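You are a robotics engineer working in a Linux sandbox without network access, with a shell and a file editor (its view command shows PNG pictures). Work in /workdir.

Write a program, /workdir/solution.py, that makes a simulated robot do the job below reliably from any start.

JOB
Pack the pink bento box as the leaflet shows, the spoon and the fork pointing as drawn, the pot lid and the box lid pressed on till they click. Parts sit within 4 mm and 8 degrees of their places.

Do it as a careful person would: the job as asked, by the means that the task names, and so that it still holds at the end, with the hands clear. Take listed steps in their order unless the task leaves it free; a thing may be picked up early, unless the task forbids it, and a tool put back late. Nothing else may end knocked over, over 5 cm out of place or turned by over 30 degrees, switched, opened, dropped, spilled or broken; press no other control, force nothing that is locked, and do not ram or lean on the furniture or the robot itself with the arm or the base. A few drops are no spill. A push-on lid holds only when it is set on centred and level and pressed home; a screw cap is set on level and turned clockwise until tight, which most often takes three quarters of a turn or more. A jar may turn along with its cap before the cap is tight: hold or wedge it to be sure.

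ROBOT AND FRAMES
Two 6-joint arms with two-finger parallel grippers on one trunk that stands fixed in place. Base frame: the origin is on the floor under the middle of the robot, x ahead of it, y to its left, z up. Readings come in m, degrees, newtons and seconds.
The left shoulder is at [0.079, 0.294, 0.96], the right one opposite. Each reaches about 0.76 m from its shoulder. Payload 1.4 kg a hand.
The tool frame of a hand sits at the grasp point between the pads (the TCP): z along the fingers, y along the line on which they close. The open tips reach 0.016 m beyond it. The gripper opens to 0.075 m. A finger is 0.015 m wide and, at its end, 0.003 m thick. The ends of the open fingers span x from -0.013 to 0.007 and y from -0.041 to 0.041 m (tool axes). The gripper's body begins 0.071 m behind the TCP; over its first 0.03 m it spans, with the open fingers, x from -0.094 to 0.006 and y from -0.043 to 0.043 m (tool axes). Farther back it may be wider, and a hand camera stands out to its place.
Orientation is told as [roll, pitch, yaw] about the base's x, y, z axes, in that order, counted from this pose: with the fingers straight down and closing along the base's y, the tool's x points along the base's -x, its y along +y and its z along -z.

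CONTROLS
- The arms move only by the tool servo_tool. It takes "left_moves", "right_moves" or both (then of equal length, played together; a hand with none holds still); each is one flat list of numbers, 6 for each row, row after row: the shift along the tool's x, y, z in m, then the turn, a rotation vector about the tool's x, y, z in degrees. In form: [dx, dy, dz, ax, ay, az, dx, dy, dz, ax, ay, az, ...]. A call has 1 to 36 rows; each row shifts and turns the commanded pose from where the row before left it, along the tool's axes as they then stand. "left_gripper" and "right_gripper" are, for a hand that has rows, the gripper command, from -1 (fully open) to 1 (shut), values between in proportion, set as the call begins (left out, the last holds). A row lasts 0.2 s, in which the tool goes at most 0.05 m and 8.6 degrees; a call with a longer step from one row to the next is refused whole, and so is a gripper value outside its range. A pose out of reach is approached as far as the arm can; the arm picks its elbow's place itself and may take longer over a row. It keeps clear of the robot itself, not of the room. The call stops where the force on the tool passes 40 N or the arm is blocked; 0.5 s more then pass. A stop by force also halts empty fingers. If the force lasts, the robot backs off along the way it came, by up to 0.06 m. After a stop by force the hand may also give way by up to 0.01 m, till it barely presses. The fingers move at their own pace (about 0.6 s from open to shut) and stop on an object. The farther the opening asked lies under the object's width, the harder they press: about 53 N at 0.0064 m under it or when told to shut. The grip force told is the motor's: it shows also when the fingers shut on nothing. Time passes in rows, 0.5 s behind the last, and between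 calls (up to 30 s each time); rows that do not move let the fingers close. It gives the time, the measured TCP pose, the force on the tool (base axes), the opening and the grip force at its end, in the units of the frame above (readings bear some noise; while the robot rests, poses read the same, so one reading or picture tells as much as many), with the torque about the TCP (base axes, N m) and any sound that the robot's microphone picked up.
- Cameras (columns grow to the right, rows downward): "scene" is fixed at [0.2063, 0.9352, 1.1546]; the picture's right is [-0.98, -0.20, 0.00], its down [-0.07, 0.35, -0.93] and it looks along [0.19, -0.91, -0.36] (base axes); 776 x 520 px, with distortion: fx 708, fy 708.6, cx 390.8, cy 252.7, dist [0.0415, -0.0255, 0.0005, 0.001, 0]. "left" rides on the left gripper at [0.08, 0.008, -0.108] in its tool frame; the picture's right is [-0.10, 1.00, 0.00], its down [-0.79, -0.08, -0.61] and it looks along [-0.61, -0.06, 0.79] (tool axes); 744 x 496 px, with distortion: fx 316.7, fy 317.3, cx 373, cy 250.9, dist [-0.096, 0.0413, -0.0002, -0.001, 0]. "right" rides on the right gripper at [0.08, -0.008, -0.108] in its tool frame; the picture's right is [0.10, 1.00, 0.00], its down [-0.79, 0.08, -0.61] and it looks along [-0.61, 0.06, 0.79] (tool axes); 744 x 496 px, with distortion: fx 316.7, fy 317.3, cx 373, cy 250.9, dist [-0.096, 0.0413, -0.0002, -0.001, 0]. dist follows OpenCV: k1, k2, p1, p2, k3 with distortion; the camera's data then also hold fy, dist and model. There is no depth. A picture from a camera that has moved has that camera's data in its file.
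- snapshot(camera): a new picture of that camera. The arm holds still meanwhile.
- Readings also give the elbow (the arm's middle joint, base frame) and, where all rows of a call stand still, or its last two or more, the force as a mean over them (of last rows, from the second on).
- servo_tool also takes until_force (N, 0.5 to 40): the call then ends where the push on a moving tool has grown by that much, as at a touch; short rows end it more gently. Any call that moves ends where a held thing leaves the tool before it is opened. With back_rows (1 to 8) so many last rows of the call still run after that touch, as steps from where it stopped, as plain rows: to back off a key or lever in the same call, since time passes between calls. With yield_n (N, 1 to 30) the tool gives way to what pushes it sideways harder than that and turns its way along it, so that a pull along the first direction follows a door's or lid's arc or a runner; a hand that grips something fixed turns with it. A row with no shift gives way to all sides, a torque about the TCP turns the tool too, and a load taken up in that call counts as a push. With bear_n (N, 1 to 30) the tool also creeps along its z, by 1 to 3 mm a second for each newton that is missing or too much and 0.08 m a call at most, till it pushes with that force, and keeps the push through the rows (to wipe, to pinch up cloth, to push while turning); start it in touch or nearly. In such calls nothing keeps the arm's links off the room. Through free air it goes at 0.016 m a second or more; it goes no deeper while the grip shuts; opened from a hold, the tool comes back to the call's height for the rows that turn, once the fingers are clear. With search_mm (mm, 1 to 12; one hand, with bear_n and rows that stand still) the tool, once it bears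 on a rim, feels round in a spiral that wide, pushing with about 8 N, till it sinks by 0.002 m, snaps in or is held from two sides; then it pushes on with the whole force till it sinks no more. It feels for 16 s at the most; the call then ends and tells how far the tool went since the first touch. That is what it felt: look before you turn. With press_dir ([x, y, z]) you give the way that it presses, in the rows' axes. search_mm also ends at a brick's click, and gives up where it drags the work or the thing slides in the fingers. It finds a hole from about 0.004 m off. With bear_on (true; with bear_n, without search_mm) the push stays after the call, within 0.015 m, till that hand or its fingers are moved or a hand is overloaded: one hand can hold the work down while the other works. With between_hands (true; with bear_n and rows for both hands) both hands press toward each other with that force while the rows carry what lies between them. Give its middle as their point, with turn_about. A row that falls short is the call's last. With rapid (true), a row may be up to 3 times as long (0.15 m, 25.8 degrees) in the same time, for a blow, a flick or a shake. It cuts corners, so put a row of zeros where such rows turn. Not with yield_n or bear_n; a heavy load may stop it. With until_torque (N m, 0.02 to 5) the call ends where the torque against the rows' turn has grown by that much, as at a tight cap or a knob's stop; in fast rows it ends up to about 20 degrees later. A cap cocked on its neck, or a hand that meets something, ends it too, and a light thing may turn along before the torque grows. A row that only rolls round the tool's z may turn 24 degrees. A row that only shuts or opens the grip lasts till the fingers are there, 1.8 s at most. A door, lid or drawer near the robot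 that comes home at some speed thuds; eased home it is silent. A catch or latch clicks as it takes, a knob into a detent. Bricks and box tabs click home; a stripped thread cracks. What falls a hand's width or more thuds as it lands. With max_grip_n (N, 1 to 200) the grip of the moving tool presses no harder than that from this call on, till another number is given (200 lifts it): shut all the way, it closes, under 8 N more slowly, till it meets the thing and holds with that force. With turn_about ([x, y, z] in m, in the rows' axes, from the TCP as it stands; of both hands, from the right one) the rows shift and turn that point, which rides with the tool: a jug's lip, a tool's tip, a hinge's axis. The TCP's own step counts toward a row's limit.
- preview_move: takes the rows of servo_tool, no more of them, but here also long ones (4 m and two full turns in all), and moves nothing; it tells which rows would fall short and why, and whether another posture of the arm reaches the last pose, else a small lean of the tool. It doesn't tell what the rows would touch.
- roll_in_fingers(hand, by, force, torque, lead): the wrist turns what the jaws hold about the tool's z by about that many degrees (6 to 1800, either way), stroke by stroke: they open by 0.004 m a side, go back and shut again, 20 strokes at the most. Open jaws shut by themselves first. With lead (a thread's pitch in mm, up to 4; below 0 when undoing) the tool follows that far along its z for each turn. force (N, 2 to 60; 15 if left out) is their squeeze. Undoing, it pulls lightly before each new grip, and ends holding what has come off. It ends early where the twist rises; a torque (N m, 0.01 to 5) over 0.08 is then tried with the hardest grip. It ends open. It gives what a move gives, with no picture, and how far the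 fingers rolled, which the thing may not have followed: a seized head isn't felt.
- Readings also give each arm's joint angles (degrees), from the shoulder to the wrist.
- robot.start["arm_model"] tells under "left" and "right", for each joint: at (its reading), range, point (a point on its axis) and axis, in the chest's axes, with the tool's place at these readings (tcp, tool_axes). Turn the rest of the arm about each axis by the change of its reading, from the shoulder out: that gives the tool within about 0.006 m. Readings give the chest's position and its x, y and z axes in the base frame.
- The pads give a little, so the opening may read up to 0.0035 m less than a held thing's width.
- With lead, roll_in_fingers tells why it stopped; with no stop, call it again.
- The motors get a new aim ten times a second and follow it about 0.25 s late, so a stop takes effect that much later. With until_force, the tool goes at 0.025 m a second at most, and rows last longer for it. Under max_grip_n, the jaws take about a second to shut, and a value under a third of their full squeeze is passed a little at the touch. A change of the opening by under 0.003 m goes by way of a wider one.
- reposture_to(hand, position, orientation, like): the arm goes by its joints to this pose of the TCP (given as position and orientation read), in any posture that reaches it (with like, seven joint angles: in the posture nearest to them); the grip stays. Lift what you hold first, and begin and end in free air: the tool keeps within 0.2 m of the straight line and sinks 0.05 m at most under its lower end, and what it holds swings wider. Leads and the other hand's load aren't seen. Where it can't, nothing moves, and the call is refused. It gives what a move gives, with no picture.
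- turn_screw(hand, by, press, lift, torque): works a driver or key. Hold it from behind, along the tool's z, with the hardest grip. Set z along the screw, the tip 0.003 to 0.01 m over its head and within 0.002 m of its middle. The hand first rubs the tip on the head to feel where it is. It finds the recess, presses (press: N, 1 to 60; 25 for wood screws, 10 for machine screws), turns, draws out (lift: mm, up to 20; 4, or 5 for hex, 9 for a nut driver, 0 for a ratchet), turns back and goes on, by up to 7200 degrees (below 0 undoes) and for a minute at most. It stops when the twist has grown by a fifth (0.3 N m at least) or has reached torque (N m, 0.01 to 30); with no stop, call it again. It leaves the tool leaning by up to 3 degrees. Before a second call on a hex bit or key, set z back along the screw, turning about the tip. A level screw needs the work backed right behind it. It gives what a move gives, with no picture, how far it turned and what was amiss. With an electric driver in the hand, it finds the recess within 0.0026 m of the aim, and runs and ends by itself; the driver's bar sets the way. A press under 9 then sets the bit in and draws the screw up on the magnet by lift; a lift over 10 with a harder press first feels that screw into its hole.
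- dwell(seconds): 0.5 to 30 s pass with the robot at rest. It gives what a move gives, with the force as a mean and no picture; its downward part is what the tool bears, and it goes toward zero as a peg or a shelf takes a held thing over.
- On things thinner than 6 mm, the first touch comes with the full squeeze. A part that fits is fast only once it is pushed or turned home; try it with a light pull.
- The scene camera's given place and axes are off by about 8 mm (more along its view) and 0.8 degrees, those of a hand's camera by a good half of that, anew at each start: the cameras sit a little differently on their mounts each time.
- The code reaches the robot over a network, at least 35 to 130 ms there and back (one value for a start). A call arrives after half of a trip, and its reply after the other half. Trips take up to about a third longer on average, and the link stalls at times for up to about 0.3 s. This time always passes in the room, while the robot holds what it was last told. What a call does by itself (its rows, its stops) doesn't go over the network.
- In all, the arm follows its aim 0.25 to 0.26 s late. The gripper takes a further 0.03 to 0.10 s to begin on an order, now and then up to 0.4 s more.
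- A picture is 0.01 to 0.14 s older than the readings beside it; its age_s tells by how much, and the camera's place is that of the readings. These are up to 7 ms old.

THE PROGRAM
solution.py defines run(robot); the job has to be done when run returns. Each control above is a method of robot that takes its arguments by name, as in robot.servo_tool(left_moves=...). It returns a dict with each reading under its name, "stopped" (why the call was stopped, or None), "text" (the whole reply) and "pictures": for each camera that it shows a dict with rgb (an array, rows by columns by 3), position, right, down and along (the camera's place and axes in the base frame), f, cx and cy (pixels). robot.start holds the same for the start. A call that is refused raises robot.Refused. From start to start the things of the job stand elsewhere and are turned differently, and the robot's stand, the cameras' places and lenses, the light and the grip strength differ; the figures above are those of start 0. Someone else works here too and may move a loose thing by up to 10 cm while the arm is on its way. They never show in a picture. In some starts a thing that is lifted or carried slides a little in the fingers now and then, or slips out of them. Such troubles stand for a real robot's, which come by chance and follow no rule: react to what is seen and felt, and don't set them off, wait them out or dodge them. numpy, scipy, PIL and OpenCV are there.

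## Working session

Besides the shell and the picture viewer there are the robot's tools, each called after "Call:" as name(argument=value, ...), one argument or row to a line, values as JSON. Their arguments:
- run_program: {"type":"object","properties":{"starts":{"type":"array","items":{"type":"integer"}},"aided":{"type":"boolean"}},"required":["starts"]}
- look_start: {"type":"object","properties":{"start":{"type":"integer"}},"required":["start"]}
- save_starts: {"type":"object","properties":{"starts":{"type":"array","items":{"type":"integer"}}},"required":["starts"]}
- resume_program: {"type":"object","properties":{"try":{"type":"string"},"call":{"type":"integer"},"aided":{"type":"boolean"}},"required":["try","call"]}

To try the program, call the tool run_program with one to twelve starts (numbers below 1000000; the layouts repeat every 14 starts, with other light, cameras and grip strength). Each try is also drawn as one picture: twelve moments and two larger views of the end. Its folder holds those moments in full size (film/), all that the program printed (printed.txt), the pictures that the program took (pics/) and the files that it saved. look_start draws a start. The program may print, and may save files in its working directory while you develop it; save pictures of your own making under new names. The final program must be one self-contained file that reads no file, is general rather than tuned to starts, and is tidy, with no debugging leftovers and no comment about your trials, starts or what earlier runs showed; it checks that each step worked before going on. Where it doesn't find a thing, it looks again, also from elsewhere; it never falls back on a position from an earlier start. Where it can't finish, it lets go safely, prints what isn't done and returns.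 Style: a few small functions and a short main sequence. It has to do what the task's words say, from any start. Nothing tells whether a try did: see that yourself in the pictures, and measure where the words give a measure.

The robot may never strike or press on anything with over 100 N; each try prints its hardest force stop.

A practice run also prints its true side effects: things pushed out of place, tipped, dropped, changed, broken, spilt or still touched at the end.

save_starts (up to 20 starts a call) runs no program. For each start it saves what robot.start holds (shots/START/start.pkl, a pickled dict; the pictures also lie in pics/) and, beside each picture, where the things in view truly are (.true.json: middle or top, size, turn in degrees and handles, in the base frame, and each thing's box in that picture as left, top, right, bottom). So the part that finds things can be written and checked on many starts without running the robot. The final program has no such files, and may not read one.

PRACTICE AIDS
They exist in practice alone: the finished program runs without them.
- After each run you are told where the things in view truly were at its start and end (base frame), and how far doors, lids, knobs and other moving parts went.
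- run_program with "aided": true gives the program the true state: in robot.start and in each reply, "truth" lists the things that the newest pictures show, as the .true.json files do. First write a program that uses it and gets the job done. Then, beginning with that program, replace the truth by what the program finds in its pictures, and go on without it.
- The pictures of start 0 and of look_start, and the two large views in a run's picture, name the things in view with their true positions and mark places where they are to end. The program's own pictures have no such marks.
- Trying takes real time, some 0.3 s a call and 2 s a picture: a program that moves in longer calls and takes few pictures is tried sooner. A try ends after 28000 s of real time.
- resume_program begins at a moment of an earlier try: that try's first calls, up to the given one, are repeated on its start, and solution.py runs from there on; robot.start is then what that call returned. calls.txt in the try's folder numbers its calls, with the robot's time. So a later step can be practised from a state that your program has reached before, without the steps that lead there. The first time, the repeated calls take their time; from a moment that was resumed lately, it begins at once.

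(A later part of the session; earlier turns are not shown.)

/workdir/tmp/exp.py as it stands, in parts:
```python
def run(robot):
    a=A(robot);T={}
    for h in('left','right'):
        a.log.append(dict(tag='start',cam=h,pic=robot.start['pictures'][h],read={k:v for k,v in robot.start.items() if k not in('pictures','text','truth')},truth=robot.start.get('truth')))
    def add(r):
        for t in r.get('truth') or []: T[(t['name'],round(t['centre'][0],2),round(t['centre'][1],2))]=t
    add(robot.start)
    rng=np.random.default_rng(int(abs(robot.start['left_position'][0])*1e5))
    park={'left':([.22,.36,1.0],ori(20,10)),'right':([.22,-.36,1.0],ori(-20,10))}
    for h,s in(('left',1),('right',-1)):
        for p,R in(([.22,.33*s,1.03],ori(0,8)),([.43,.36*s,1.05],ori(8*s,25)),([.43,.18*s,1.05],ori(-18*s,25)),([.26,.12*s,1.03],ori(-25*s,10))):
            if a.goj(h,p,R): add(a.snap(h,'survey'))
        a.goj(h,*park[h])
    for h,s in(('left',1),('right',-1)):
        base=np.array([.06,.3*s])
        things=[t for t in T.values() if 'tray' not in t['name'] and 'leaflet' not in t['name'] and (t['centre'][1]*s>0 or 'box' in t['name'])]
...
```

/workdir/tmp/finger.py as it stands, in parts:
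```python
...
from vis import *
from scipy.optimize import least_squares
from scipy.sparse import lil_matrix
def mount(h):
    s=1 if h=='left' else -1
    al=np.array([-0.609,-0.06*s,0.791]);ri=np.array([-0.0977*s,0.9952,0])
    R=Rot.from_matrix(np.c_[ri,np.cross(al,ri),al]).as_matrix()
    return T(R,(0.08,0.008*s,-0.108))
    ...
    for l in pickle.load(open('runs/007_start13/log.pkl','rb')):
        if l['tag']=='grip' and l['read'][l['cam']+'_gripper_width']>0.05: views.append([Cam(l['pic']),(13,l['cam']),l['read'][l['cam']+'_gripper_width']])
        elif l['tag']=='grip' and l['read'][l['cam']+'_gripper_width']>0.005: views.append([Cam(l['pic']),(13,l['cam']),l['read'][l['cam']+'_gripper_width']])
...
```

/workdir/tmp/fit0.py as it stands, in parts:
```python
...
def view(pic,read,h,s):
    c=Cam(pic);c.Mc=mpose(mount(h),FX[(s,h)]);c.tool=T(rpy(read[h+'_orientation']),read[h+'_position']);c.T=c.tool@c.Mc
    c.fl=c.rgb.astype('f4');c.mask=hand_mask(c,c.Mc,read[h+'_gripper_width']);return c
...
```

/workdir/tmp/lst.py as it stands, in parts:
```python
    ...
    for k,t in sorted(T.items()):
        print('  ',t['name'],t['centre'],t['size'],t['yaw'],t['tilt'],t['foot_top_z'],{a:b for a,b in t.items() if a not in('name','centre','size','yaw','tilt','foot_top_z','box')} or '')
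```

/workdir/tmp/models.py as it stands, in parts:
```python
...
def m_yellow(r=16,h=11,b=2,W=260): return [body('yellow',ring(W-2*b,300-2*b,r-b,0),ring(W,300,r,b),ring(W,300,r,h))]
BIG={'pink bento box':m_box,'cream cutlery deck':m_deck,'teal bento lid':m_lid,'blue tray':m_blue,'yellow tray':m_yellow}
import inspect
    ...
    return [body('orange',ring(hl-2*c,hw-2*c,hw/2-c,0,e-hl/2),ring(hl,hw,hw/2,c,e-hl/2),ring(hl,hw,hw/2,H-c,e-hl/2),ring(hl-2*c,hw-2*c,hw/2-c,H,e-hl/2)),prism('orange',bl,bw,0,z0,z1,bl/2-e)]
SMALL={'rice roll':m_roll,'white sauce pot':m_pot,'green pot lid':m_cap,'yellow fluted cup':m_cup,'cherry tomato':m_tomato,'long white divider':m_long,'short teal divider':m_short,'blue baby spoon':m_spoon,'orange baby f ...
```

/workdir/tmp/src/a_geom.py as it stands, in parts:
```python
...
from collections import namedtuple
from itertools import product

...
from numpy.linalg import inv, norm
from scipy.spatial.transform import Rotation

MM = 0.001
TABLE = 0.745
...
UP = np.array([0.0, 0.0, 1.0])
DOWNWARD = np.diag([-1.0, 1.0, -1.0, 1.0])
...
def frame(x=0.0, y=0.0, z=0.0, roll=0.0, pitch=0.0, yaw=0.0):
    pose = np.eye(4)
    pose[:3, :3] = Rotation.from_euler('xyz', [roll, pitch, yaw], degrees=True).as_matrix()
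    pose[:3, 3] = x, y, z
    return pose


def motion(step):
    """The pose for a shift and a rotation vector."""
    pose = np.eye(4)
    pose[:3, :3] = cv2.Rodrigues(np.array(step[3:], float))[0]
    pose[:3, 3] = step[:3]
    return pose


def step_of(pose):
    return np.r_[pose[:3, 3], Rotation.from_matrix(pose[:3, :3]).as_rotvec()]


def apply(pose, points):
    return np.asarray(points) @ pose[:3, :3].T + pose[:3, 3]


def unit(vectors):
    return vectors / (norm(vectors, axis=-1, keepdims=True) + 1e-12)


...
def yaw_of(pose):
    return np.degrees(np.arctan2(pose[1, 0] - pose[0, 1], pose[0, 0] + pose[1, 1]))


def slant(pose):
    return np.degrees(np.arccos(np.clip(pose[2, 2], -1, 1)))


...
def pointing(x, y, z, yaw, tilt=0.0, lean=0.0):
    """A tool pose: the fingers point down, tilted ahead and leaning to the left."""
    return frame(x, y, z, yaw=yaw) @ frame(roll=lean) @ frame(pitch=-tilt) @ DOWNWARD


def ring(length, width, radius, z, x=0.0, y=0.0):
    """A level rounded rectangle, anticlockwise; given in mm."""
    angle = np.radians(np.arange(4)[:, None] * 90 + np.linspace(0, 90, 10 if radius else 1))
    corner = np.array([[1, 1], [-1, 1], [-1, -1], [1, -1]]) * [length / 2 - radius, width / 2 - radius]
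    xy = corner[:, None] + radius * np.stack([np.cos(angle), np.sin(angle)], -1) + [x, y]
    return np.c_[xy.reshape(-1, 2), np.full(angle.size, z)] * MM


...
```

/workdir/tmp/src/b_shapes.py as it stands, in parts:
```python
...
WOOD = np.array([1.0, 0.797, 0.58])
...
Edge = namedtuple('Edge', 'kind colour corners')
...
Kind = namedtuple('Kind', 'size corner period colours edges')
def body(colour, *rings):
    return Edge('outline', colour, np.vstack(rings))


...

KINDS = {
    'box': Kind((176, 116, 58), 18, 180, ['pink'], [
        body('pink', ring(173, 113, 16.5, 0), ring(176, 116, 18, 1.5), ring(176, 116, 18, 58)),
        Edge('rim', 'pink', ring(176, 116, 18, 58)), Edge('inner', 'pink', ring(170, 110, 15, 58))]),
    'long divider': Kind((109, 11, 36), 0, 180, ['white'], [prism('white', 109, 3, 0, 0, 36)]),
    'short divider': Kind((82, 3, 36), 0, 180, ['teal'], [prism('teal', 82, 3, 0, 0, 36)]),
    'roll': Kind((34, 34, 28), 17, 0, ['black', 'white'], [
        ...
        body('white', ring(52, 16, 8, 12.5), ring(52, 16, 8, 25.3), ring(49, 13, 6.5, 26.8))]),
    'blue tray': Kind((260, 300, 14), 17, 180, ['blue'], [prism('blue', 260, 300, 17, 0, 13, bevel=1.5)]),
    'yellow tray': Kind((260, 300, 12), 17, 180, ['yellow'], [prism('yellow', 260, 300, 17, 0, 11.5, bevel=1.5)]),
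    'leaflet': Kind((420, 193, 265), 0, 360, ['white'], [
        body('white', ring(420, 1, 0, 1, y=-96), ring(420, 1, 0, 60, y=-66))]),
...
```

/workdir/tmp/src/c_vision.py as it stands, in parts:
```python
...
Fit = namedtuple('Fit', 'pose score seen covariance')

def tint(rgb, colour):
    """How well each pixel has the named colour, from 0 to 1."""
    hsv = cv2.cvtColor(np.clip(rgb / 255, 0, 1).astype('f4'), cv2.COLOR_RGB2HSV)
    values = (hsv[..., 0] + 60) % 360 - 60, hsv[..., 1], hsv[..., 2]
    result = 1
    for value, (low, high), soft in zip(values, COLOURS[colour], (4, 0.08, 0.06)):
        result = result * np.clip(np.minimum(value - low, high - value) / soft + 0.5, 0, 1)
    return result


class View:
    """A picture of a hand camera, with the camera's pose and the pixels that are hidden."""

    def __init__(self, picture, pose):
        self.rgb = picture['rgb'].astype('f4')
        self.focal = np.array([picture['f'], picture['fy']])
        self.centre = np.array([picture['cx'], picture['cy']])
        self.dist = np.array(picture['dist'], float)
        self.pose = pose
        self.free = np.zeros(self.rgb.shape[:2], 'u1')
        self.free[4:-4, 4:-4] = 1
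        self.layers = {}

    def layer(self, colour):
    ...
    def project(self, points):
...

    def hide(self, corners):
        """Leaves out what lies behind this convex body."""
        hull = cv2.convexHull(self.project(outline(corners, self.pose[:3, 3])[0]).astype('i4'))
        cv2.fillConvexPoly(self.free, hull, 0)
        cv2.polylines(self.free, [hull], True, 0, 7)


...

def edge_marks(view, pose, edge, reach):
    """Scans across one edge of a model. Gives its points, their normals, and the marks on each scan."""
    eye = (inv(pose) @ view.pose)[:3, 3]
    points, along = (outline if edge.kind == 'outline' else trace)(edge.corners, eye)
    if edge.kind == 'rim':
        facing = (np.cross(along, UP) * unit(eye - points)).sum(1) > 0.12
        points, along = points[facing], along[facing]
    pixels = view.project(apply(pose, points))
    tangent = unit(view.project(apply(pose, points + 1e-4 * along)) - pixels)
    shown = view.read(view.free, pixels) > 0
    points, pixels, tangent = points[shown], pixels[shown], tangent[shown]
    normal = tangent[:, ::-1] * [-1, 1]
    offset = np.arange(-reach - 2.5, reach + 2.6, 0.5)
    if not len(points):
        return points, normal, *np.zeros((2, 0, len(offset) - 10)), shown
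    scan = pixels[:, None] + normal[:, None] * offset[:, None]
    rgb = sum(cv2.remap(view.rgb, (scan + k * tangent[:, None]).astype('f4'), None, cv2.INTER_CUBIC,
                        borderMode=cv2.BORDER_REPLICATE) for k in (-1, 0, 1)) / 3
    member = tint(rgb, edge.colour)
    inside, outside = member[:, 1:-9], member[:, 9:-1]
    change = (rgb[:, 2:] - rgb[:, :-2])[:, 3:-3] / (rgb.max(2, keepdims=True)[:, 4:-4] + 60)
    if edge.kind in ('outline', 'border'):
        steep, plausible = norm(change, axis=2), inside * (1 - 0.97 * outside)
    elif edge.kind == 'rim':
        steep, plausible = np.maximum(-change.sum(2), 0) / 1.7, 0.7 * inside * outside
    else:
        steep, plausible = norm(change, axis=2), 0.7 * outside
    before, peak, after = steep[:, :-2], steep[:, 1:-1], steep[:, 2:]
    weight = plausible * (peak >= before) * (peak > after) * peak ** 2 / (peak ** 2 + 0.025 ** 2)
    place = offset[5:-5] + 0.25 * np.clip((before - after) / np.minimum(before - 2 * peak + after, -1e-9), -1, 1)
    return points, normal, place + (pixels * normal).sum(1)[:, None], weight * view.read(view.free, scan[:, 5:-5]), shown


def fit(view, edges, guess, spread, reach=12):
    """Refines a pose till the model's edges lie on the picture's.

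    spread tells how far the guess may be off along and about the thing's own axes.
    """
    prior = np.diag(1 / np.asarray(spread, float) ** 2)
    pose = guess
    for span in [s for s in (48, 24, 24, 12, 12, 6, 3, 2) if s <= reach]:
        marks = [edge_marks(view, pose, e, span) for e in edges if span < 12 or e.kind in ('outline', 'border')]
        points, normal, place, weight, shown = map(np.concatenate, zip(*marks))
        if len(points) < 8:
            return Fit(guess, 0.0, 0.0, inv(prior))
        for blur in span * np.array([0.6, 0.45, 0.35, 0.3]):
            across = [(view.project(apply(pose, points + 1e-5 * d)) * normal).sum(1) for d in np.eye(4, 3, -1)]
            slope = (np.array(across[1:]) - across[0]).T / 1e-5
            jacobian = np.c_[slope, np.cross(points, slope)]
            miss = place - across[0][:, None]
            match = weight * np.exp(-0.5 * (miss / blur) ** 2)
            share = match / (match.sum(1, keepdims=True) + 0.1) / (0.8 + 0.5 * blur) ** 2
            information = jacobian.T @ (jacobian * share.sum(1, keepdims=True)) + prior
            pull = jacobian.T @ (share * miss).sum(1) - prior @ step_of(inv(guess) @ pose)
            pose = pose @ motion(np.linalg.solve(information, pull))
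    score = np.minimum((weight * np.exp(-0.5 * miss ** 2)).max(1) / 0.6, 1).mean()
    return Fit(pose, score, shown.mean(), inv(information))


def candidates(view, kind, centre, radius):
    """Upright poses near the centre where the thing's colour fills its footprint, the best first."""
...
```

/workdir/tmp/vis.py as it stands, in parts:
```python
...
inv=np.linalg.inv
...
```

View /workdir/tmp/m0.png

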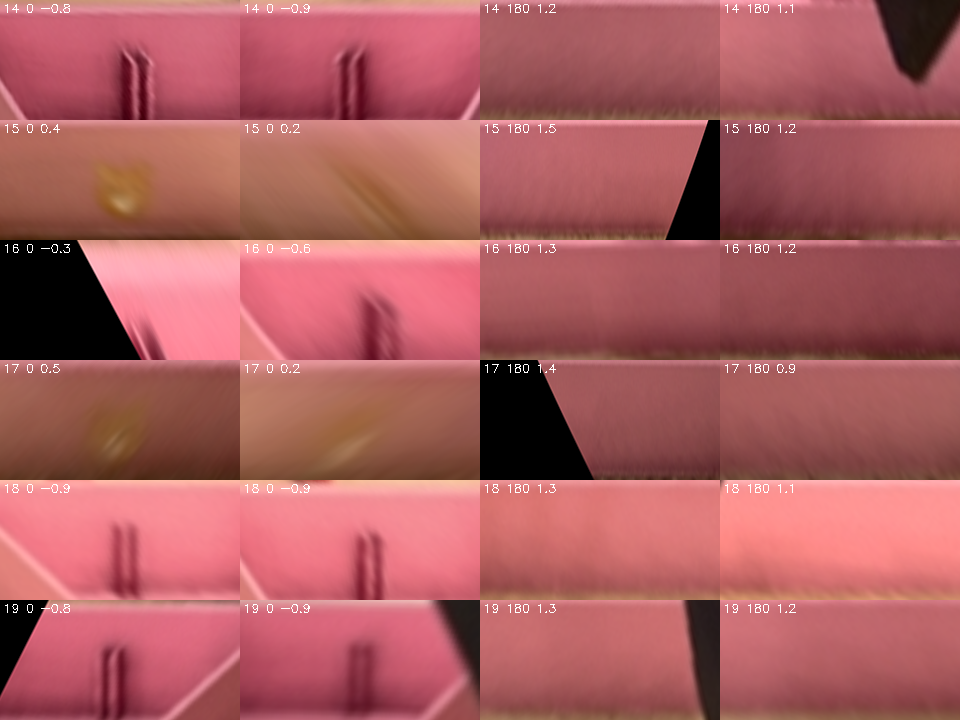

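```bash
cd /workdir/tmp; python - <<'E'
s=open('src/a_geom.py').read()
s=s.replace('''from scipy.spatial.transform''','''from scipy.optimize import least_squares
from scipy.spatial import ConvexHull
from scipy.spatial.transform''').replace("from itertools import product","from itertools import islice, product")
s=s.replace('''def ring(length, width, radius, z, x=0.0, y=0.0):
    """A level rounded rectangle, anticlockwise; given in mm."""
    angle = np.radians(np.arange(4)[:, None] * 90 + np.linspace(0, 90, 10 if radius else 1))''','''def angles_of(tool):
    """Yaw, tilt and lean of a tool pose."""
    yaw, lean, pitch = Rotation.from_matrix((tool @ DOWNWARD)[:3, :3]).as_euler('ZXY', degrees=True)
    return np.array([yaw, -pitch, lean])


def raised(pose, height):
    return frame(z=height) @ pose


def ring(length, width, radius, z, x=0.0, y=0.0, steps=10):
    """A level rounded rectangle, anticlockwise; given in mm."""
    angle = np.radians(np.arange(4)[:, None] * 90 + np.linspace(0, 90, steps if radius else 1))''')
s+='''

def solid(corners):
    """The 22 planes, repeated as needed, that bound a convex body with few faces."""
    return np.resize(np.unique(ConvexHull(corners).equations.round(6), axis=0), (22, 4))


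def block(length, width, radius, low, high, x=0.0, y=0.0):
    return solid(np.vstack([ring(length, width, radius, z, x, y, steps=5) for z in (low, high)]))


def walls(length, width, radius, thickness, height):
    rings = [ring(length - 2 * cut, width - 2 * cut, radius - cut, z, steps=3) for cut in (0, thickness) for z in (0, height)]
    return [solid(np.vstack([r[[i - 1, i]] for r in rings])) for i in range(12)]


def gap(solids, points):
    """About how far each point lies outside the nearest of the solids."""
    return (points @ solids[..., :3].reshape(-1, 3).T + solids[..., 3].ravel()).reshape(
        *points.shape[:-1], *solids.shape[:2]).max(-1).min(-1)


def blocked(solids, eye, points):
    """Whether a solid stands between the eye and each point."""
    start = solids @ np.r_[eye, 1]
    end = np.tensordot(np.c_[points + 4 * MM * unit(eye - points), np.ones(len(points))], solids, (1, 2))
    cross = start / (start - end + 1e-12)
    enter = np.where(start > 0, np.where(end > 0, 9, cross), 0).max(2)
    leave = np.where((start <= 0) & (end > 0), cross, 1).min(2)
    return (enter < leave).any(1)
'''
open('src/a_geom.py','w').write(s)

s=open('src/b_shapes.py').read()
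i=s.index("    'leaflet':")
s=s[:i]+'''    'leaflet': Kind((101, 32, 72), 0, 360, ['teal'], [body('teal', apply(SHEET, ring(101, 69.5, 12, 0, 125.5, -102))),
                                                     body('white', apply(SHEET, ring(420, 297, 0, 0)))]),
}
SOLIDS = {name: [block(*kind.size[:2], kind.corner, 0, kind.size[2])] for name, kind in KINDS.items()} | {
    'box': walls(176, 116, 18, 3, 58),
    'long divider': [block(109, 3, 0, 0, 36), block(8, 11, 0, 0, 36)],
    'deck': [block(168, 108, 14, 0, 3), block(40, 8, 0, 0, 17)],
    'fork': [block(86, 14, 7, 0, 12, x=18.3), block(37, 22, 0, 0, 8, x=-42.5)],
    'spoon': [block(86, 14, 7, 0, 12, x=18.3), block(37, 26, 12, 0, 8, x=-43)],
    'lid': [block(184, 124, 22, 0, 12.5), block(52, 16, 8, 0, 27)],
    'blue tray': walls(260, 300, 17, 5, 13),
    'yellow tray': walls(260, 300, 17, 5, 12),
    'leaflet': [block(420, 297, 0, -120, 0) @ inv(SHEET)],
}


class Thing:
    def __init__(self, name, pose):
        self.name, self.kind, self.pose = name, KINDS[name], pose

    def solids(self):
        return np.array(SOLIDS[self.name]) @ inv(self.pose)
'''
s=s.replace("KINDS = {","SHEET = frame(x=-0.1255, roll=63) @ frame(y=0.1485)  # the leaflet's face, from under its last drawing\nKINDS = {",1)
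open('src/b_shapes.py','w').write(s)

s=open('src/c_vision.py').read()
s=s.replace('''        self.layers = {}
''','''        self.blockers = np.zeros((0, 22, 4))
        self.layers = {}
''')
s=s.replace('''    def hide(self, corners):
        """Leaves out what lies behind this convex body."""
''','''    def sees(self, points, others=()):
        inside = (abs(self.project(points) - self.centre) < self.centre - 12).all(1)
        return inside & ~blocked(np.concatenate([self.blockers, *others]), self.pose[:3, 3], points)

    def hide(self, corners):
        """Leaves what this convex body covers out of searches."""
''')
s=s.replace("def edge_marks(view, pose, edge, reach):","def edge_marks(view, pose, edge, reach, others):")
s=s.replace("    shown = view.read(view.free, pixels) > 0\n","    shown = view.sees(apply(pose, points), others)\n")
s=s.replace("    return points, normal, place + (pixels * normal).sum(1)[:, None], weight * view.read(view.free, scan[:, 5:-5]), shown",
"    weight *= view.read(view.free, scan[:, 5:-5]) >= view.read(view.free, pixels)[:, None]\n    return points, normal, place + (pixels * normal).sum(1)[:, None], weight, shown")
s=s.replace('''def fit(view, edges, guess, spread, reach=12):''','''def fit(view, edges, guess, covariance, reach=12, others=()):''')
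s=s.replace('''    spread tells how far the guess may be off along and about the thing's own axes.
''','''    The covariance is that of the guess, along and about its own axes; others are solids in the way.
''')
s=s.replace("prior = np.diag(1 / np.asarray(spread, float) ** 2)","prior = inv(covariance)").replace("edge_marks(view, pose, e, span)","edge_marks(view, pose, e, span, others)").replace("return Fit(guess, 0.0, 0.0, inv(prior))","return Fit(guess, 0.0, 0.0, covariance)")
s=s.replace('''def tint(''','''def doubt(across, height, slanting, turning):
    """The covariance of a pose that may be off by so many mm and degrees."""
    return np.diag(np.r_[np.array([across, across, height]) * MM, np.radians([slanting, slanting, turning])] ** 2)


def tint(''',1)
s=s.replace('''    def __init__(self, picture, pose):
        self.rgb = picture['rgb'].astype('f4')''','''    def __init__(self, picture, pose, gains=1):
        self.rgb = (picture['rgb'] * gains).astype('f4')''')
open('src/c_vision.py','w').write(s)
E
cat > src/b2_arm.py <<'E'


# ---------------------------------------------------------------- the arms' build

SHOULDER_AHEAD, UPPER_ARM, FOREARM, WRIST_LINK = 0.02, 0.264, 0.2523, 0.0742
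WRIST_IN_TOOL = np.array([-0.044, 0.0, -0.1665])
JOINT_RANGES = np.array([[-26, 175], [16, 158], [-72, 99.5], [-85, 85], [-113, 113]])  # rise, bend, wrist, swing, roll
OPEN = 0.075
# Slices through one finger in tool axes and mm: z, x from and to, thickness at these two
FINGER = [(16, -5.4, 6.8, 2.5, 2.8), (-11, -29, 7, 5, 7.4), (-35, -50, 7.2, 12, 17.2), (-48, -88, 7.3, 16, 22.5),
          (-58, -88, 7.4, 27, 27)]
PALM = [((-95, 7), (-45, 45), (-100, -58)), ((-100, -15), (-32, 32), (-200, -100)), ((70, 102), (-22, 22), (-130, -100))]
Posture = namedtuple('Posture', 'slack points axes')


def posture(base, tool):
    """The degrees left to the nearest joint limit at a tool pose, and the joints' points and axes."""
    wrist = apply(tool, WRIST_IN_TOOL)
    out = unit((wrist - base) * [1, 1, 0])
    side = np.array([-out[1], out[0], 0])
    swing = tool[:3, 2] @ side
    link = unit(tool[:3, 2] - swing * side)
    shoulder, knuckle = base + SHOULDER_AHEAD * out, wrist - WRIST_LINK * link
    span = knuckle - shoulder
    cosine = (span @ span - UPPER_ARM ** 2 - FOREARM ** 2) / (2 * UPPER_ARM * FOREARM)
    bend = np.arccos(np.clip(cosine, -1, 1))
    rise = np.arctan2(span[2], span @ out) + np.arctan2(FOREARM * np.sin(bend), UPPER_ARM + FOREARM * np.cos(bend))
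    elbow = shoulder + UPPER_ARM * (np.cos(rise) * out + np.sin(rise) * UP)
    hinge = np.cross(link, side)
    angles = np.degrees([rise, bend, rise - bend - np.arctan2(link[2], link @ out), np.arcsin(swing),
                         np.arctan2(hinge @ tool[:3, 1], -hinge @ tool[:3, 0])])
    slack = min((angles - JOINT_RANGES[:, 0]).min(), (JOINT_RANGES[:, 1] - angles).min())
    return Posture(slack, np.array([base, shoulder, elbow, knuckle, wrist, wrist]),
                   np.array([UP, side, side, side, hinge, tool[:3, 2]]))


def hand_parts(opening):
    """The eight corners of each convex part of a hand, in tool axes."""
    slices = [np.array([(back, 0, z), (back, thin, z), (front, 0, z), (front, thick, z)]) * MM + [0, opening / 2, 0]
              for z, back, front, thin, thick in FINGER]
    fingers = [np.vstack(pair) * [1, side, 1] for pair in zip(slices, slices[1:]) for side in (1, -1)]
    return fingers + [np.array(list(product(*spans)))[[0, 2, 4, 6, 1, 3, 5, 7]] * MM for spans in PALM]


def hand_points(opening):
    """Points along the edges of a hand's parts."""
    ends = [(0, 4), (1, 5), (2, 6), (3, 7), (0, 2), (1, 3), (4, 6), (5, 7)]
    return np.vstack([np.linspace(part[a], part[b], 6 if a + 4 == b else 4) for part in hand_parts(opening) for a, b in ends])
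E
cat > src/d_arm.py <<'E'


# ---------------------------------------------------------------- an arm

TRAVEL_HEIGHT = TABLE + 0.135
Shot = namedtuple('Shot', 'arm picture hands')  # hands: each arm's read pose and opening


class Trouble(Exception):
    """A step did not work."""


class Arm:
    """One arm with its camera. Poses are true ones, unless they are called read."""

    def __init__(self, robot, name, state):
        self.robot, self.name, self.state = robot, name, state
        self.side = 1 if name == 'left' else -1
        self.base = np.array([0.06, 0.3 * self.side, 0.96])
        along, right = unit(np.array([[-0.609, -0.06 * self.side, 0.791], [-0.0977 * self.side, 0.9952, 0]]))
        self.mount = frame(0.08, 0.008 * self.side, -0.108)
        self.mount[:3, :3] = Rotation.from_matrix(np.c_[right, np.cross(along, right), along]).as_matrix()
        self.errors = np.zeros(9)  # of the joints' readings, and a shift
        self.gains = np.ones(3)
        self.other = None

    def reading(self, what):
        return self.state[f'{self.name}_{what}']

    @property
    def read_pose(self):
        return frame(*self.reading('position'), *self.reading('orientation')) @ DOWNWARD

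    @property
    def pose(self):
        return self.corrected(self.read_pose)

    @property
    def opening(self):
        return self.reading('gripper_width')

    def leverage(self, read):
        """How each of the errors shifts and turns the tool."""
        _, points, axes = posture(self.base, read)
        return np.c_[np.r_[np.cross(axes, read[:3, 3] - points).T, axes.T], np.eye(6, 3)]

    def corrected(self, read, change=None):
        change = self.leverage(read) @ self.errors if change is None else change
        pose = motion(change) @ read
        pose[:3, 3] = read[:3, 3] + change[:3]
        return pose

    def aim(self, pose):
        """What the readings tell when the tool is truly at the pose."""
        read = pose
        for _ in range(3):
            read = self.corrected(pose, -self.leverage(read) @ self.errors)
        return read

    def slack(self, pose):
        return posture(self.base, self.corrected(pose, -self.leverage(pose) @ self.errors)).slack

    def drawn_in(self, pose):
        """The pose, moved toward the shoulder till the arm reaches it with ease."""
        inward = frame(*unit((self.base - pose[:3, 3]) * [1, 1, 0]) * 0.005)
        for steps in range(50):
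            nearer = np.linalg.matrix_power(inward, steps) @ pose
            if self.slack(nearer) > 5:
                return nearer
        return pose

    def send(self, rows, opening=None, **options):
        if opening is not None:
            options[f'{self.name}_gripper'] = float(np.clip(1 - 2 * opening / OPEN, -1, 1))
        for first in range(0, len(rows), 36):
            moves = np.ravel(rows[first:first + 36]).tolist()
            self.state.update(self.robot.servo_tool(**{f'{self.name}_moves': moves}, **options))
            if self.state['stopped']:
                return False
        return True

    def rows(self, poses, stride=0.045):
        rows, at = [], self.read_pose
        for goal in map(self.aim, poses):
            step = step_of(inv(at) @ goal)
            count = int(max(norm(step[:3]) / stride, np.degrees(norm(step[3:])) / 8)) + 1
            rows += [np.r_[step[:3] @ motion(step * i / count)[:3, :3], np.degrees(step[3:])] / count for i in range(count)]
            at = goal
        return rows

    def follow(self, *poses, stride=0.045, **options):
        """Moves in straight lines; tells whether nothing stopped it."""
        return self.send(self.rows(poses, stride), **options)

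    def polar(self, pose):
        x, y, _ = pose[:3, 3] - self.base
        return np.r_[np.hypot(x, y), np.arctan2(y, x), pose[2, 3], angles_of(pose)]

    def travel(self, *goals, **options):
        """Goes up, round the shoulder above all things, and down through the goals."""
        start, end = self.polar(self.pose), self.polar(goals[0])
        above = [np.r_[p[:2], max(p[2], TRAVEL_HEIGHT), p[3:]] for p in (start, end)]
        if abs(start[1] - end[1]) > 0.15:
            above[1:1] = [np.r_[min(p[0], 0.5), p[1:]] for p in above]
        way = [p for a, b in zip(above, above[1:])
               for p in np.linspace(a, b, int((abs(b - a) / [0.04, 0.08, 0.04, 7, 7, 7]).max()) + 2)[:-1]]
        way = [pointing(self.base[0] + r * np.cos(a), self.base[1] + r * np.sin(a), *rest) for r, a, *rest in way + above[-1:]]
        return self.follow(*map(self.drawn_in, way), *goals, **options)

    def park(self):
        self.travel(pointing(0.25, 0.33 * self.side, 1.0, 0, 10))

    def shoot(self):
        picture = self.robot.snapshot(camera=self.name)['pictures'][self.name]
        return Shot(self, picture, {arm: (arm.read_pose, arm.opening) for arm in (self, self.other)})

    def view(self, shot=None):
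        """A new picture, or the given one, with both hands marked as being in the way."""
        shot = shot or self.shoot()
        tools = {arm: arm.corrected(read) for arm, (read, _) in shot.hands.items()}
        view = View(shot.picture, tools[self] @ self.mount, self.gains)
        parts = [apply(tools[arm], part) for arm, (_, opening) in shot.hands.items() for part in hand_parts(opening)]
        parts = [part for part in parts if apply(inv(view.pose), part)[:, 2].min() > 0.01]
        view.blockers = np.array([solid(part) for part in parts])
        for part in parts:
            view.hide(part)
        return view
E
cat > src/e_scene.py <<'E'


# ---------------------------------------------------------------- calibration

SURVEY = [(0.27, 0.36, 1.02, 10, 0), (0.45, 0.36, 1.03, 8, 20), (0.43, 0.17, 1.03, -25, 20),
          (0.39, 0.25, 1.0, -75, 10), (0.28, 0.15, 1.02, -35, 3)]  # of the left hand: x, y, z, yaw, tilt
FINGER_OUTLINE = np.array([(7.25, 21.2, -45), (6.95, 7.44, -11.2), (6.8, 2.76, 16), (6.8, 0, 16), (-5.4, 0, 16),
                           (-31.1, 0.9, -14)]) * MM + [0, OPEN / 2, 0]
LANDMARKS = ['box', 'deck', 'lid', 'blue tray', 'yellow tray']
MIDDLE = np.array([0.5, 0.0, TABLE + 2 * MM])


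def calibrate_camera(arm, shots):
    """Finds how the camera sits from the outlines of the open fingers, and its colour cast from the table."""
    picture = dict(shots[0].picture, rgb=np.mean([shot.picture['rgb'] for shot in shots], 0))
    edges = [Edge('border', 'dark', apply(inv(arm.mount), (FINGER_OUTLINE * [1, side, 1])[::side])) for side in (1, -1)]
    view = View(picture, np.eye(4), 150 / np.median(picture['rgb'].max(2)))
    fits = [fit(view, edges, frame(x, y), doubt(5, 5, 0.3, 0.3)) for x, y in product((-0.006, 0, 0.006), repeat=2)]
    arm.mount = arm.mount @ inv(max(fits, key=lambda f: f.score).pose)
    view = arm.view(shots[0])
    table = np.array(list(product(np.arange(0.33, 0.7, 0.005), np.arange(-0.3, 0.55, 0.005) * arm.side, [TABLE])))
    colours = view.read(view.rgb, view.project(table[view.sees(table)]))
    colours = colours[tint(colours[None], 'wood')[0] > 0.5]
    gains = WOOD / np.median(colours / colours[:, :1], 0)
    arm.gains = gains / gains.max()


def quality(found):
    return found.score * min(found.seen / 0.8, 1)


def sightings(view, name, covariance, centre=MIDDLE, radius=0.7, most=3):
    kind = KINDS[name]
    return [fit(view, kind.edges, guess, covariance, 12 if kind.size[0] > 100 else 6)
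            for guess in islice(candidates(view, kind, centre, radius), most)]


def calibrate_arms(arms, shots):
    """Finds the joints' errors with which the large things lie level and alike in all pictures."""
    seen, places = [], {}
    for shot in shots:
        view, read = shot.arm.view(shot), shot.hands[shot.arm][0]
        for name in LANDMARKS:
            best = max(sightings(view, name, doubt(20, 15, 4, 8), most=2), key=quality, default=None)
            if best and quality(best) > 0.68 and best.seen > 0.6:
                weight = np.linalg.cholesky(inv(4 * best.covariance + doubt(1, 1, 0.25, 0.25))).T
                seen.append((shot.arm, read, shot.arm.leverage(read), name, inv(shot.arm.corrected(read)) @ best.pose, weight))
                places.setdefault(name, []).append(np.r_[best.pose[:2, 3], yaw_of(best.pose)])
    names = list(places)
    nearest = [min(p, key=lambda a: norm(np.array(p)[:, :2] - a[:2], axis=1).sum()) for p in places.values()]

    def misfit(values):
        errors = dict(zip(arms, values[:18].reshape(2, 9)))
        poses = {name: frame(x, y, TABLE + 4 * MM * (name in ('deck', 'lid')), yaw=np.degrees(turn))
                 for name, (x, y, turn) in zip(names, values[18:].reshape(-1, 3))}
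        misses = []
        for arm, read, leverage, name, relative, weight in seen:
            miss = inv(arm.corrected(read, leverage @ errors[arm]) @ relative) @ poses[name]
            misses.append(weight @ step_of(miss if miss[0, 0] > 0 else miss @ frame(yaw=180)))
        for arm in arms:
            misses += [errors[arm][:6] / np.radians([0.5, 0.5, 0.7, 4, 3, 3]), resting[arm] @ errors[arm] / (2.5 * MM)]
        return np.concatenate(misses)

    resting = {arm: arm.leverage(pointing(0.3, arm.base[1], 0.97, 0))[:3] for arm in arms}
    guess = np.r_[arms[0].errors, arms[1].errors, np.ravel(np.array(nearest) * [1, 1, np.pi / 180])]
    values = least_squares(misfit, guess, loss='soft_l1', f_scale=2, x_scale=0.01, max_nfev=25).x
    for arm, errors in zip(arms, values[:18].reshape(2, 9)):
        arm.errors = errors
E
cat > dev.py <<'E'
import sys,pickle,glob,time
sys.path.insert(0,'/workdir/tmp')
for f in sorted(glob.glob('/workdir/tmp/src/[a-g]*_*.py')): exec(compile(open(f).read(),f,'exec'))
cv2.setNumThreads(1)
np.set_printoptions(suppress=True,linewidth=180,precision=2,legacy='1.25')
def tool_of(read,h): return frame(*read[h+'_position'],*read[h+'_orientation'])@DOWNWARD
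def crop(v,pose,edges,size=300,label='',others=(),pad=1.15):
    u=v.project(apply(pose,np.vstack([e.corners for e in edges]))).clip([0,0],[744,496]);c=(u.min(0)+u.max(0))/2;w=max((u.max(0)-u.min(0)).max()*pad+16,50);sc=size/w
    im=cv2.warpAffine(np.clip(v.rgb,0,255).astype('u1'),np.array([[sc,0,size/2-c[0]*sc],[0,sc,size/2-c[1]*sc]]),(size,size),flags=cv2.INTER_CUBIC)
    for e in edges:
        P=edge_marks(v,pose,e,2,others)[0]
        for u in (v.project(apply(pose,P))-c)*sc+size/2: cv2.circle(im,(int(u[0]*8),int(u[1]*8)),6,(0,255,0) if e.colour not in('green','teal') else (255,0,255),-1,cv2.LINE_AA,3)
    im=np.ascontiguousarray(im[::-1,::-1]);cv2.putText(im,label,(3,14),0,.45,(0,0,0),3);cv2.putText(im,label,(3,14),0,.45,(255,255,255),1);return im
def sheet(ims,cols,f='/workdir/tmp/m0.png'):
    ims=list(ims)+[np.zeros_like(ims[0])]*(-len(ims)%cols)
    cv2.imwrite(f,np.vstack([np.hstack(ims[i:i+cols]) for i in range(0,len(ims),cols)])[...,::-1])
def tpose(t): return frame(*t['centre'][:2],t['foot_top_z'][0],yaw=t['yaw'])
def e6(M): return step_of(M)*np.r_[[1e3]*3,[57.3]*3]
def hsv(c): return cv2.cvtColor(np.array(c,'f4').reshape(1,-1,3)/255,cv2.COLOR_RGB2HSV)[0]
_LOG={}
def load(s,run='010'):
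    if (s,run) not in _LOG: _LOG[s,run]=pickle.load(open(f'/workdir/runs/{run}_start{s}/log.pkl','rb'))
    return _LOG[s,run]
def mkarms():
    A=[Arm(None,h,{}) for h in('left','right')];A[0].other,A[1].other=A[1],A[0];return A
def mkshot(A,l): 
    return Shot([a for a in A if a.name==l['cam']][0],l['pic'],{a:(tool_of(l['read'],a.name),l['read'][a.name+'_gripper_width']) for a in A})
NAME={'pink bento box':'box','long white divider':'long divider','short teal divider':'short divider','rice roll':'roll','white sauce pot':'pot','yellow fluted cup':'cup','green pot lid':'pot lid','cherry tomato':'tomato','cream cutlery deck':'deck','orange baby fork':'fork','blue baby spoon':'spoon','teal bento lid':'lid','blue tray':'blue tray','yellow tray':'yellow tray','bento box leaflet':'leaflet'}
E
cat > t.py <<'E'
from dev import *
from finger import mount as _mount,pose as _mpose
FV,FX=pickle.load(open('finger.pkl','rb'));TOOLS=pickle.load(open('tools.pkl','rb'))
for s in map(int,sys.argv[1:]):
    A=mkarms();L=load(s);shots=[mkshot(A,l) for l in L if l['tag']=='survey'];t0=time.time()
    for a in A:
        calibrate_camera(a,[x for x in shots if x.arm is a]);print(s,a.name,'mount',e6(inv(_mpose(_mount(a.name),FX[s,a.name]))@a.mount),a.gains)
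    t1=time.time()
    for it in range(2):
      calibrate_arms(A,shots)
      for a in A:
        E=np.array([np.r_[1e3*(a.corrected(tool_of(l['read'],a.name))-TOOLS[s,i])[:3,3],e6(a.corrected(tool_of(l['read'],a.name))@inv(TOOLS[s,i]))[3:]] for i,l in enumerate(L) if l['cam']==a.name and i>9])
        print('   ',a.errors*np.r_[[57.3]*6,[1e3]*3],'err',E.mean(0),E.std(0),round(t1-t0),round(time.time()-t1))
E
export OMP_NUM_THREADS=1 OPENBLAS_NUM_THREADS=1; python t.py 14 15 16 > a.txt 2>&1 & python t.py 17 18 19 > b.txt 2>&1; wait; cat a.txt b.txt
```

```text
14 left mount [ 1.25 -0.3   0.64  0.06 -0.45  0.2 ] [0.98 0.98 1.  ]
14 right mount [ 0.68 -0.05  0.69  0.17 -0.24  0.05] [0.98 0.99 1.  ]
    [-0.35  0.26 -0.36 -1.24  2.01 -1.1  -6.86 -0.72  2.22] err [ 0.39  0.15  0.36 -0.21 -0.36  0.55] [1.32 2.25 1.26 0.18 0.12 0.02] 1 6
    [ 0.3  -0.14 -0.45  2.2   0.01 -2.18  7.25 -2.42  1.12] err [ 0.25 -1.12  4.51  0.27 -0.24  0.34] [0.91 1.7  1.58 0.14 0.16 0.07] 1 6
    [-0.56  0.34 -0.25 -1.14  2.26 -1.31 -6.44 -0.21  6.94] err [-0.53 -0.03  3.84  0.   -0.16  0.62] [1.2  2.05 1.08 0.14 0.11 0.03] 1 12
    [ 0.31 -0.23 -0.46  2.23 -0.01 -2.19  7.85 -2.58  0.31] err [ 0.82 -1.26  4.38  0.27 -0.3   0.35] [0.95 1.71 1.69 0.14 0.16 0.06] 1 12
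15 left mount [ 0.41 -0.15  0.57  0.11 -0.16  0.09] [1.   0.97 0.97]
15 right mount [ 0.35 -0.02  0.58  0.17 -0.14 -0.01] [0.96 0.96 1.  ]
    [-0.16  0.35 -0.79  3.19  1.71 -2.03  9.4   0.52 -1.39] err [ 0.03  0.54 -0.32 -0.22 -0.4   0.56] [1.34 2.55 1.32 0.22 0.14 0.02] 2 8
    [ 0.09 -0.65 -0.43  3.52  0.76  1.92 13.4  -7.36 -3.45] err [ 1.07 -1.01  4.33  0.29 -0.39  0.36] [1.45 1.41 1.77 0.11 0.14 0.05] 2 8
    [-0.3   0.31 -0.9   4.05  1.87 -2.07 12.86  0.44  2.91] err [ 0.71  0.14  4.24 -0.04  0.24  0.51] [1.22 1.66 1.29 0.11 0.16 0.01] 2 16
    [ 0.35 -0.61 -0.39  3.47  0.73  1.9  13.07 -8.08 -2.95] err [-0.18  0.08  4.41  0.26 -0.38  0.63] [1.94 1.48 1.71 0.1  0.14 0.04] 2 16
16 left mount [ 0.34 -0.17  0.74  0.13 -0.12  0.09] [1.   0.97 0.95]
16 right mount [-0.5   0.11  0.67  0.26  0.18 -0.13] [1.   1.   0.97]
    [-0.04  0.36 -0.13  0.43 -1.73 -1.01  1.55  9.7   6.18] err [-2.73  1.67  5.16 -0.24 -0.32  0.14] [1.63 1.29 1.32 0.11 0.16 0.02] 1 8
    [ 0.21 -0.5  -0.58  0.31 -0.97 -0.75 -1.58 -1.21  1.95] err [ 0.45 -3.74  6.09  0.29 -0.31 -0.21] [1.01 1.54 1.52 0.21 0.2  0.03] 1 8
    [ 0.05  0.3  -0.17  0.47 -1.77 -0.95  1.62  9.31  5.67] err [-2.33  1.84  5.29 -0.26 -0.36  0.16] [1.56 1.3  1.41 0.13 0.16 0.02] 1 15
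    [ 0.15 -0.52 -0.62  0.37 -0.98 -0.77 -1.58 -0.83  1.74] err [ 0.54 -3.82  6.19  0.28 -0.32 -0.26] [0.96 1.59 1.55 0.21 0.2  0.03] 1 15
17 left mount [-0.4  -0.21  0.76  0.13  0.12 -0.1 ] [0.93 0.98 1.  ]
17 right mount [ 0.02 -0.25  0.64  0.09  0.01  0.01] [1.   0.93 0.87]
    [ -0.7    1.4    0.11  -5.18  -1.19   0.3  -21.33  10.68  11.47] err [-7.75 -1.58  0.46 -0.38 -0.32 -0.33] [1.75 2.63 0.86 0.25 0.22 0.03] 1 7
    [ 1.02 -0.34 -0.38 -1.58 -0.34 -0.14 -8.42 -7.67  1.98] err [-0.95 -1.08  3.27 -0.06 -0.24  0.6 ] [3.01 1.72 1.52 0.11 0.12 0.04] 1 7
    [  0.08   0.53  -0.22  -3.85  -1.41   0.95 -16.84   6.     8.94] err [-3.4   0.3   5.5  -0.31 -0.15 -0.21] [1.64 1.32 1.08 0.12 0.12 0.03] 1 13
    [ 0.13 -0.32 -0.57 -1.63 -0.09 -0.45 -9.7  -2.88  1.81] err [-0.24 -1.88  3.87  0.15 -0.42  0.04] [1.13 1.4  1.68 0.16 0.12 0.04] 1 13
18 left mount [ 0.29  0.09  0.93  0.29 -0.13 -0.02] [1.   0.95 0.88]
18 right mount [ 0.26 -0.    0.59  0.2  -0.08  0.07] [1.   0.99 0.93]
    [-0.09 -0.34 -0.46 -1.45  0.79  4.99 -7.31 -3.33  3.27] err [ 3.21 -0.88  4.74 -0.08 -0.19 -0.38] [1.06 1.62 1.85 0.15 0.25 0.06] 1 9
    [  0.36  -0.09  -2.02  -0.29  -1.4    0.64 -10.9   -0.37  -3.5 ] err [ 0.59  0.15  2.5   0.04 -0.26 -0.54] [2.62 1.21 1.88 0.19 0.17 0.02] 1 9
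    [-0.13 -0.17 -0.63 -1.47  0.84  4.98 -8.24 -2.9   4.05] err [ 2.84 -0.68  5.03 -0.03 -0.21 -0.39] [1.09 1.71 1.71 0.15 0.24 0.05] 1 16
    [  0.37  -0.21  -2.35   0.03  -1.35   0.62 -10.91  -0.95  -5.67] err [ 0.87 -0.21  2.7   0.12 -0.37 -0.5 ] [3.1  1.34 2.16 0.21 0.18 0.02] 1 16
19 left mount [ 0.67 -0.19  0.89  0.19 -0.24  0.12] [0.95 0.98 1.  ]
19 right mount [-0.12 -0.05  0.55  0.18  0.04 -0.04] [1.   0.99 0.97]
    [ 0.73  0.6  -0.32  0.91 -2.05  0.13  3.24  5.11  9.88] err [ 1.3   0.93  6.78 -0.2  -0.4   0.17] [1.46 1.45 2.23 0.19 0.11 0.05] 1 8
    [-0.24 -0.16 -0.64  3.6  -0.36  2.16 11.38 -1.89  0.4 ] err [ 0.84 -3.04  4.78  0.18 -0.24 -0.25] [0.8  1.43 0.99 0.17 0.12 0.06] 1 8
    [ 0.73  0.62 -0.32  0.9  -2.06  0.13  3.18  5.14  9.93] err [ 1.26  0.95  6.74 -0.2  -0.4   0.17] [1.46 1.45 2.22 0.19 0.11 0.05] 1 16
    [-0.24 -0.15 -0.62  3.58 -0.36  2.15 11.39 -1.91  0.53] err [ 0.83 -3.07  4.74  0.18 -0.23 -0.25] [0.81 1.43 0.98 0.16 0.12 0.06] 1 16
```

```bash
cd /workdir/tmp; cat > t.py <<'E'
from dev import *
from finger import mount as _mount,pose as _mpose
FV,FX=pickle.load(open('finger.pkl','rb'));TOOLS=pickle.load(open('tools.pkl','rb'))
R={}
for s in range(14,20):
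    A=mkarms();L=load(s);shots=[mkshot(A,l) for l in L if l['tag']=='survey']
    for a in A: calibrate_camera(a,[x for x in shots if x.arm is a])
    for i,l in enumerate(L):
        if l['tag']=='start':continue
        sh=mkshot(A,l);a=sh.arm;a.mount=_mpose(_mount(a.name),FX[s,a.name]);sh.hands[a]=(TOOLS[s,i],.075);v=a.view(sh)
        for t in l['truth']:
            nm=NAME[t['name']]
            if nm in LANDMARKS:
                f=fit(v,KINDS[nm].edges,tpose(t),doubt(10,10,2,3))
                if quality(f)>.68 and f.seen>.6:
                    d=tpose(t)[:3,3]-v.pose[:3,3];e=(f.pose-tpose(t))[:3,3]
                    R.setdefault((nm,l['tag']=='survey'),[]).append(np.r_[norm(d)*1e3,e@unit(d)*1e3,e*1e3,slant(f.pose),t['foot_top_z'][0]*1e3])
for k in sorted(R): print(k,len(R[k]),np.median(R[k],0),np.std(R[k],0))
E
python t.py
```

```text
('blue tray', False) 8 [307.98   0.96   0.34   1.79  -0.77   0.57 745.  ] [61.2   1.95  1.44  1.48  1.1   0.19  0.  ]
('blue tray', True) 5 [593.16   4.58   2.27   4.24  -2.29   0.53 745.  ] [48.26  1.71  0.92  1.21  0.77  0.1   0.  ]
('box', False) 41 [319.73  -0.46  -0.56   0.38  -0.06   0.56 745.  ] [46.3   2.4   0.68  2.27  1.14  0.29  0.  ]
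('box', True) 31 [520.85   0.26   0.65   0.25  -0.62   0.48 745.  ] [79.02  2.88  1.76  2.17  1.7   0.29  0.  ]
('deck', False) 37 [370.77  -1.84  -0.48  -0.28   2.86   0.46 749.  ] [171.1    1.9    1.26   1.27   1.61   0.2    0.  ]
('deck', True) 22 [498.71  -3.18  -0.63  -0.34   4.05   0.63 749.  ] [86.84  1.79  1.1   1.02  1.45  0.3   0.  ]
('lid', False) 48 [401.02  -0.44  -0.62  -0.02  -0.     0.55 749.  ] [113.14   3.15   1.12   3.26   1.35   0.78   0.  ]
('lid', True) 33 [569.16   1.48   0.61  -0.52  -0.75   0.57 749.  ] [136.08   2.02   1.25   1.73   1.45   0.54   0.  ]
('yellow tray', False) 5 [276.5   -0.1    0.08  -0.81   0.08   0.56 745.  ] [57.9   4.15  2.33  3.24  1.12  0.17  0.  ]
('yellow tray', True) 14 [583.72  -0.12  -0.14  -1.24   0.62   0.88 745.  ] [91.23  5.45  2.82  3.96  2.71  0.46  0.  ]
```

```bash
cd /workdir/tmp; python - <<'E'
s=open('src/c_vision.py').read()
s=s.replace("    before, peak, after = steep[:, :-2], steep[:, 1:-1], steep[:, 2:]\n","    before, peak, after = steep[:, :-2], steep[:, 1:-1], steep[:, 2:]\n")
s=s.replace("    change = (rgb[:, 2:] - rgb[:, :-2])[:, 3:-3] / (rgb.max(2, keepdims=True)[:, 4:-4] + 60)\n","    change = CHANGE(rgb)\n")
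open('/tmp/c_try.py','w').write(s)
E
cat > t.py <<'E'
from dev import *
import dev
from finger import mount as _mount,pose as _mpose
FV,FX=pickle.load(open('finger.pkl','rb'));TOOLS=pickle.load(open('tools.pkl','rb'))
exec(open('/tmp/c_try.py').read(),dev.__dict__);fit=dev.fit
def c0(rgb): return (rgb[:, 2:] - rgb[:, :-2])[:, 3:-3] / (rgb.max(2, keepdims=True)[:, 4:-4] + 60)
def c1(rgb): return (rgb[:, 2:] - rgb[:, :-2])[:, 3:-3] / (rgb.max((1,2), keepdims=True)*.8 + 60)
def c2(rgb):
    m=rgb.max((1,2), keepdims=True)+1;L=(np.maximum(rgb,0)/m)**2.2*m/1.5
    return (L[:, 2:] - L[:, :-2])[:, 3:-3] / (m*.8 + 60)
dev.CHANGE=eval(sys.argv[1])
R={};M=[]
for s in range(14,20):
    A=mkarms();L=load(s);shots=[mkshot(A,l) for l in L if l['tag']=='survey']
    for a in A: calibrate_camera(a,[x for x in shots if x.arm is a]);M.append(e6(inv(_mpose(_mount(a.name),FX[s,a.name]))@a.mount))
    for i,l in enumerate(L):
        if l['tag']=='start':continue
        sh=mkshot(A,l);a=sh.arm;a.mount=_mpose(_mount(a.name),FX[s,a.name]);sh.hands[a]=(TOOLS[s,i],.075);v=a.view(sh)
        for t in l['truth']:
            nm=NAME[t['name']]
            if nm in LANDMARKS:
                f=fit(v,KINDS[nm].edges,tpose(t),doubt(10,10,2,3))
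                if quality(f)>.6 and f.seen>.6:
                    d=tpose(t)[:3,3]-v.pose[:3,3];e=(f.pose-tpose(t))[:3,3]
                    R.setdefault((nm,norm(d)>.4),[]).append(np.r_[norm(d)*1e3,e@unit(d)*1e3,e*1e3,slant(f.pose),f.score])
print(sys.argv[1],np.mean(M,0),np.std(M,0))
for k in sorted(R): print(k,len(R[k]),np.median(R[k],0),np.std(R[k],0)[1:5])
E
(python t.py c0 >a.txt; python t.py c1 >>a.txt) & python t.py c2 > b.txt; wait; cat a.txt b.txt
```

```text
c0 [ 0.27 -0.1   0.69  0.17 -0.1   0.03] [0.46 0.13 0.12 0.06 0.16 0.09]
('blue tray', False) 8 [307.98   0.37   0.26   1.83  -0.56   0.62   0.91] [1.34 0.58 1.1  0.7 ]
('blue tray', True) 6 [591.61   4.66   2.41   4.01  -2.48   0.54   0.97] [1.56 1.15 2.45 0.8 ]
('box', False) 50 [308.21  -0.41  -0.6    0.42  -0.15   0.61   0.87] [1.98 0.71 1.91 1.  ]
('box', True) 35 [520.85   0.87   0.72   0.13  -1.     0.48   0.81] [3.37 1.68 2.96 1.78]
('deck', False) 24 [246.55  -1.64  -0.33  -0.48   2.57   0.53   1.  ] [1.5  1.   0.75 1.37]
('deck', True) 35 [494.76  -3.26  -0.66  -0.33   4.25   0.5    1.  ] [2.09 1.27 1.35 1.57]
('lid', False) 23 [252.51  -0.32  -0.4   -0.05  -0.33   0.55   0.99] [2.13 1.3  1.71 1.57]
('lid', True) 59 [513.96   0.45  -0.07  -0.38  -0.46   0.56   0.99] [2.95 1.38 3.02 1.34]
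('yellow tray', False) 5 [276.5   -0.1    0.08  -0.81   0.08   0.48   0.85] [1.09 0.43 1.   0.71]
('yellow tray', True) 16 [583.72   1.32  -0.14  -1.61  -0.51   0.88   0.86] [5.41 2.95 3.93 2.6 ]
c1 [ 0.25  0.07  0.14  0.07 -0.09  0.03] [0.49 0.12 0.09 0.06 0.17 0.09]
('blue tray', False) 8 [307.98   0.24   0.18   1.86  -0.5    0.6    0.91] [1.2  0.48 0.97 0.63]
('blue tray', True) 6 [591.61   3.55   1.37   3.07  -1.62   0.49   0.97] [1.27 1.07 1.89 0.82]
('box', False) 50 [308.21  -0.41  -0.63   0.41  -0.16   0.58   0.87] [1.99 0.78 1.9  1.04]
('box', True) 35 [520.85   0.71   0.48   0.15  -0.45   0.49   0.83] [2.59 1.45 2.15 1.55]
('deck', False) 24 [246.55  -1.45  -0.35  -0.68   2.46   0.52   1.  ] [1.56 1.04 0.81 1.38]
('deck', True) 36 [495.3   -2.75  -0.57  -0.36   4.05   0.55   1.  ] [1.99 1.27 1.19 1.53]
('lid', False) 23 [252.51  -0.4   -0.53  -0.02  -0.23   0.58   0.99] [2.07 1.29 1.66 1.57]
('lid', True) 59 [513.96   0.06  -0.31  -0.07  -0.38   0.54   0.99] [3.01 1.49 2.94 1.44]
('yellow tray', False) 5 [276.5   -0.     0.11  -0.64   0.06   0.49   0.86] [1.14 0.49 0.99 0.77]
('yellow tray', True) 16 [583.72  -0.32  -0.42  -1.07   0.19   0.68   0.83] [4.14 2.62 3.04 2.01]
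c2 [ 0.24  0.29 -0.5  -0.04 -0.09  0.03] [0.46 0.13 0.09 0.07 0.16 0.09]
('blue tray', False) 8 [307.98  -0.44  -0.25   1.84  -0.01   0.51   0.91] [1.16 0.5  0.75 0.57]
('blue tray', True) 6 [591.61   0.81  -0.58   1.52   0.4    0.49   0.97] [1.5  1.16 1.03 1.19]
('box', False) 50 [308.21  -0.35  -0.57   0.4   -0.18   0.5    0.87] [2.06 0.79 1.96 1.07]
('box', True) 35 [520.85   0.11   0.07   0.27  -0.34   0.42   0.82] [2.18 1.33 1.74 1.41]
('deck', False) 24 [246.55  -0.94  -0.07  -0.84   2.1    0.52   1.  ] [1.64 1.16 1.09 1.32]
('deck', True) 36 [495.3   -0.45  -0.23  -0.9    2.31   0.76   1.  ] [2.27 1.47 1.6  1.35]
('lid', False) 23 [252.51  -0.52  -0.66   0.19  -0.32   0.71   0.98] [2.2  1.34 1.76 1.56]
('lid', True) 59 [513.96  -0.15  -0.51   0.2   -0.78   0.66   0.99] [4.35 1.55 4.35 1.75]
('yellow tray', False) 4 [275.87  -0.59  -0.22   0.03   1.11   0.47   0.89] [0.22 0.57 1.44 0.37]
('yellow tray', True) 15 [573.11  -0.2   -0.28  -0.98   1.11   0.72   0.82] [4.59 2.96 3.36 2.18]
```

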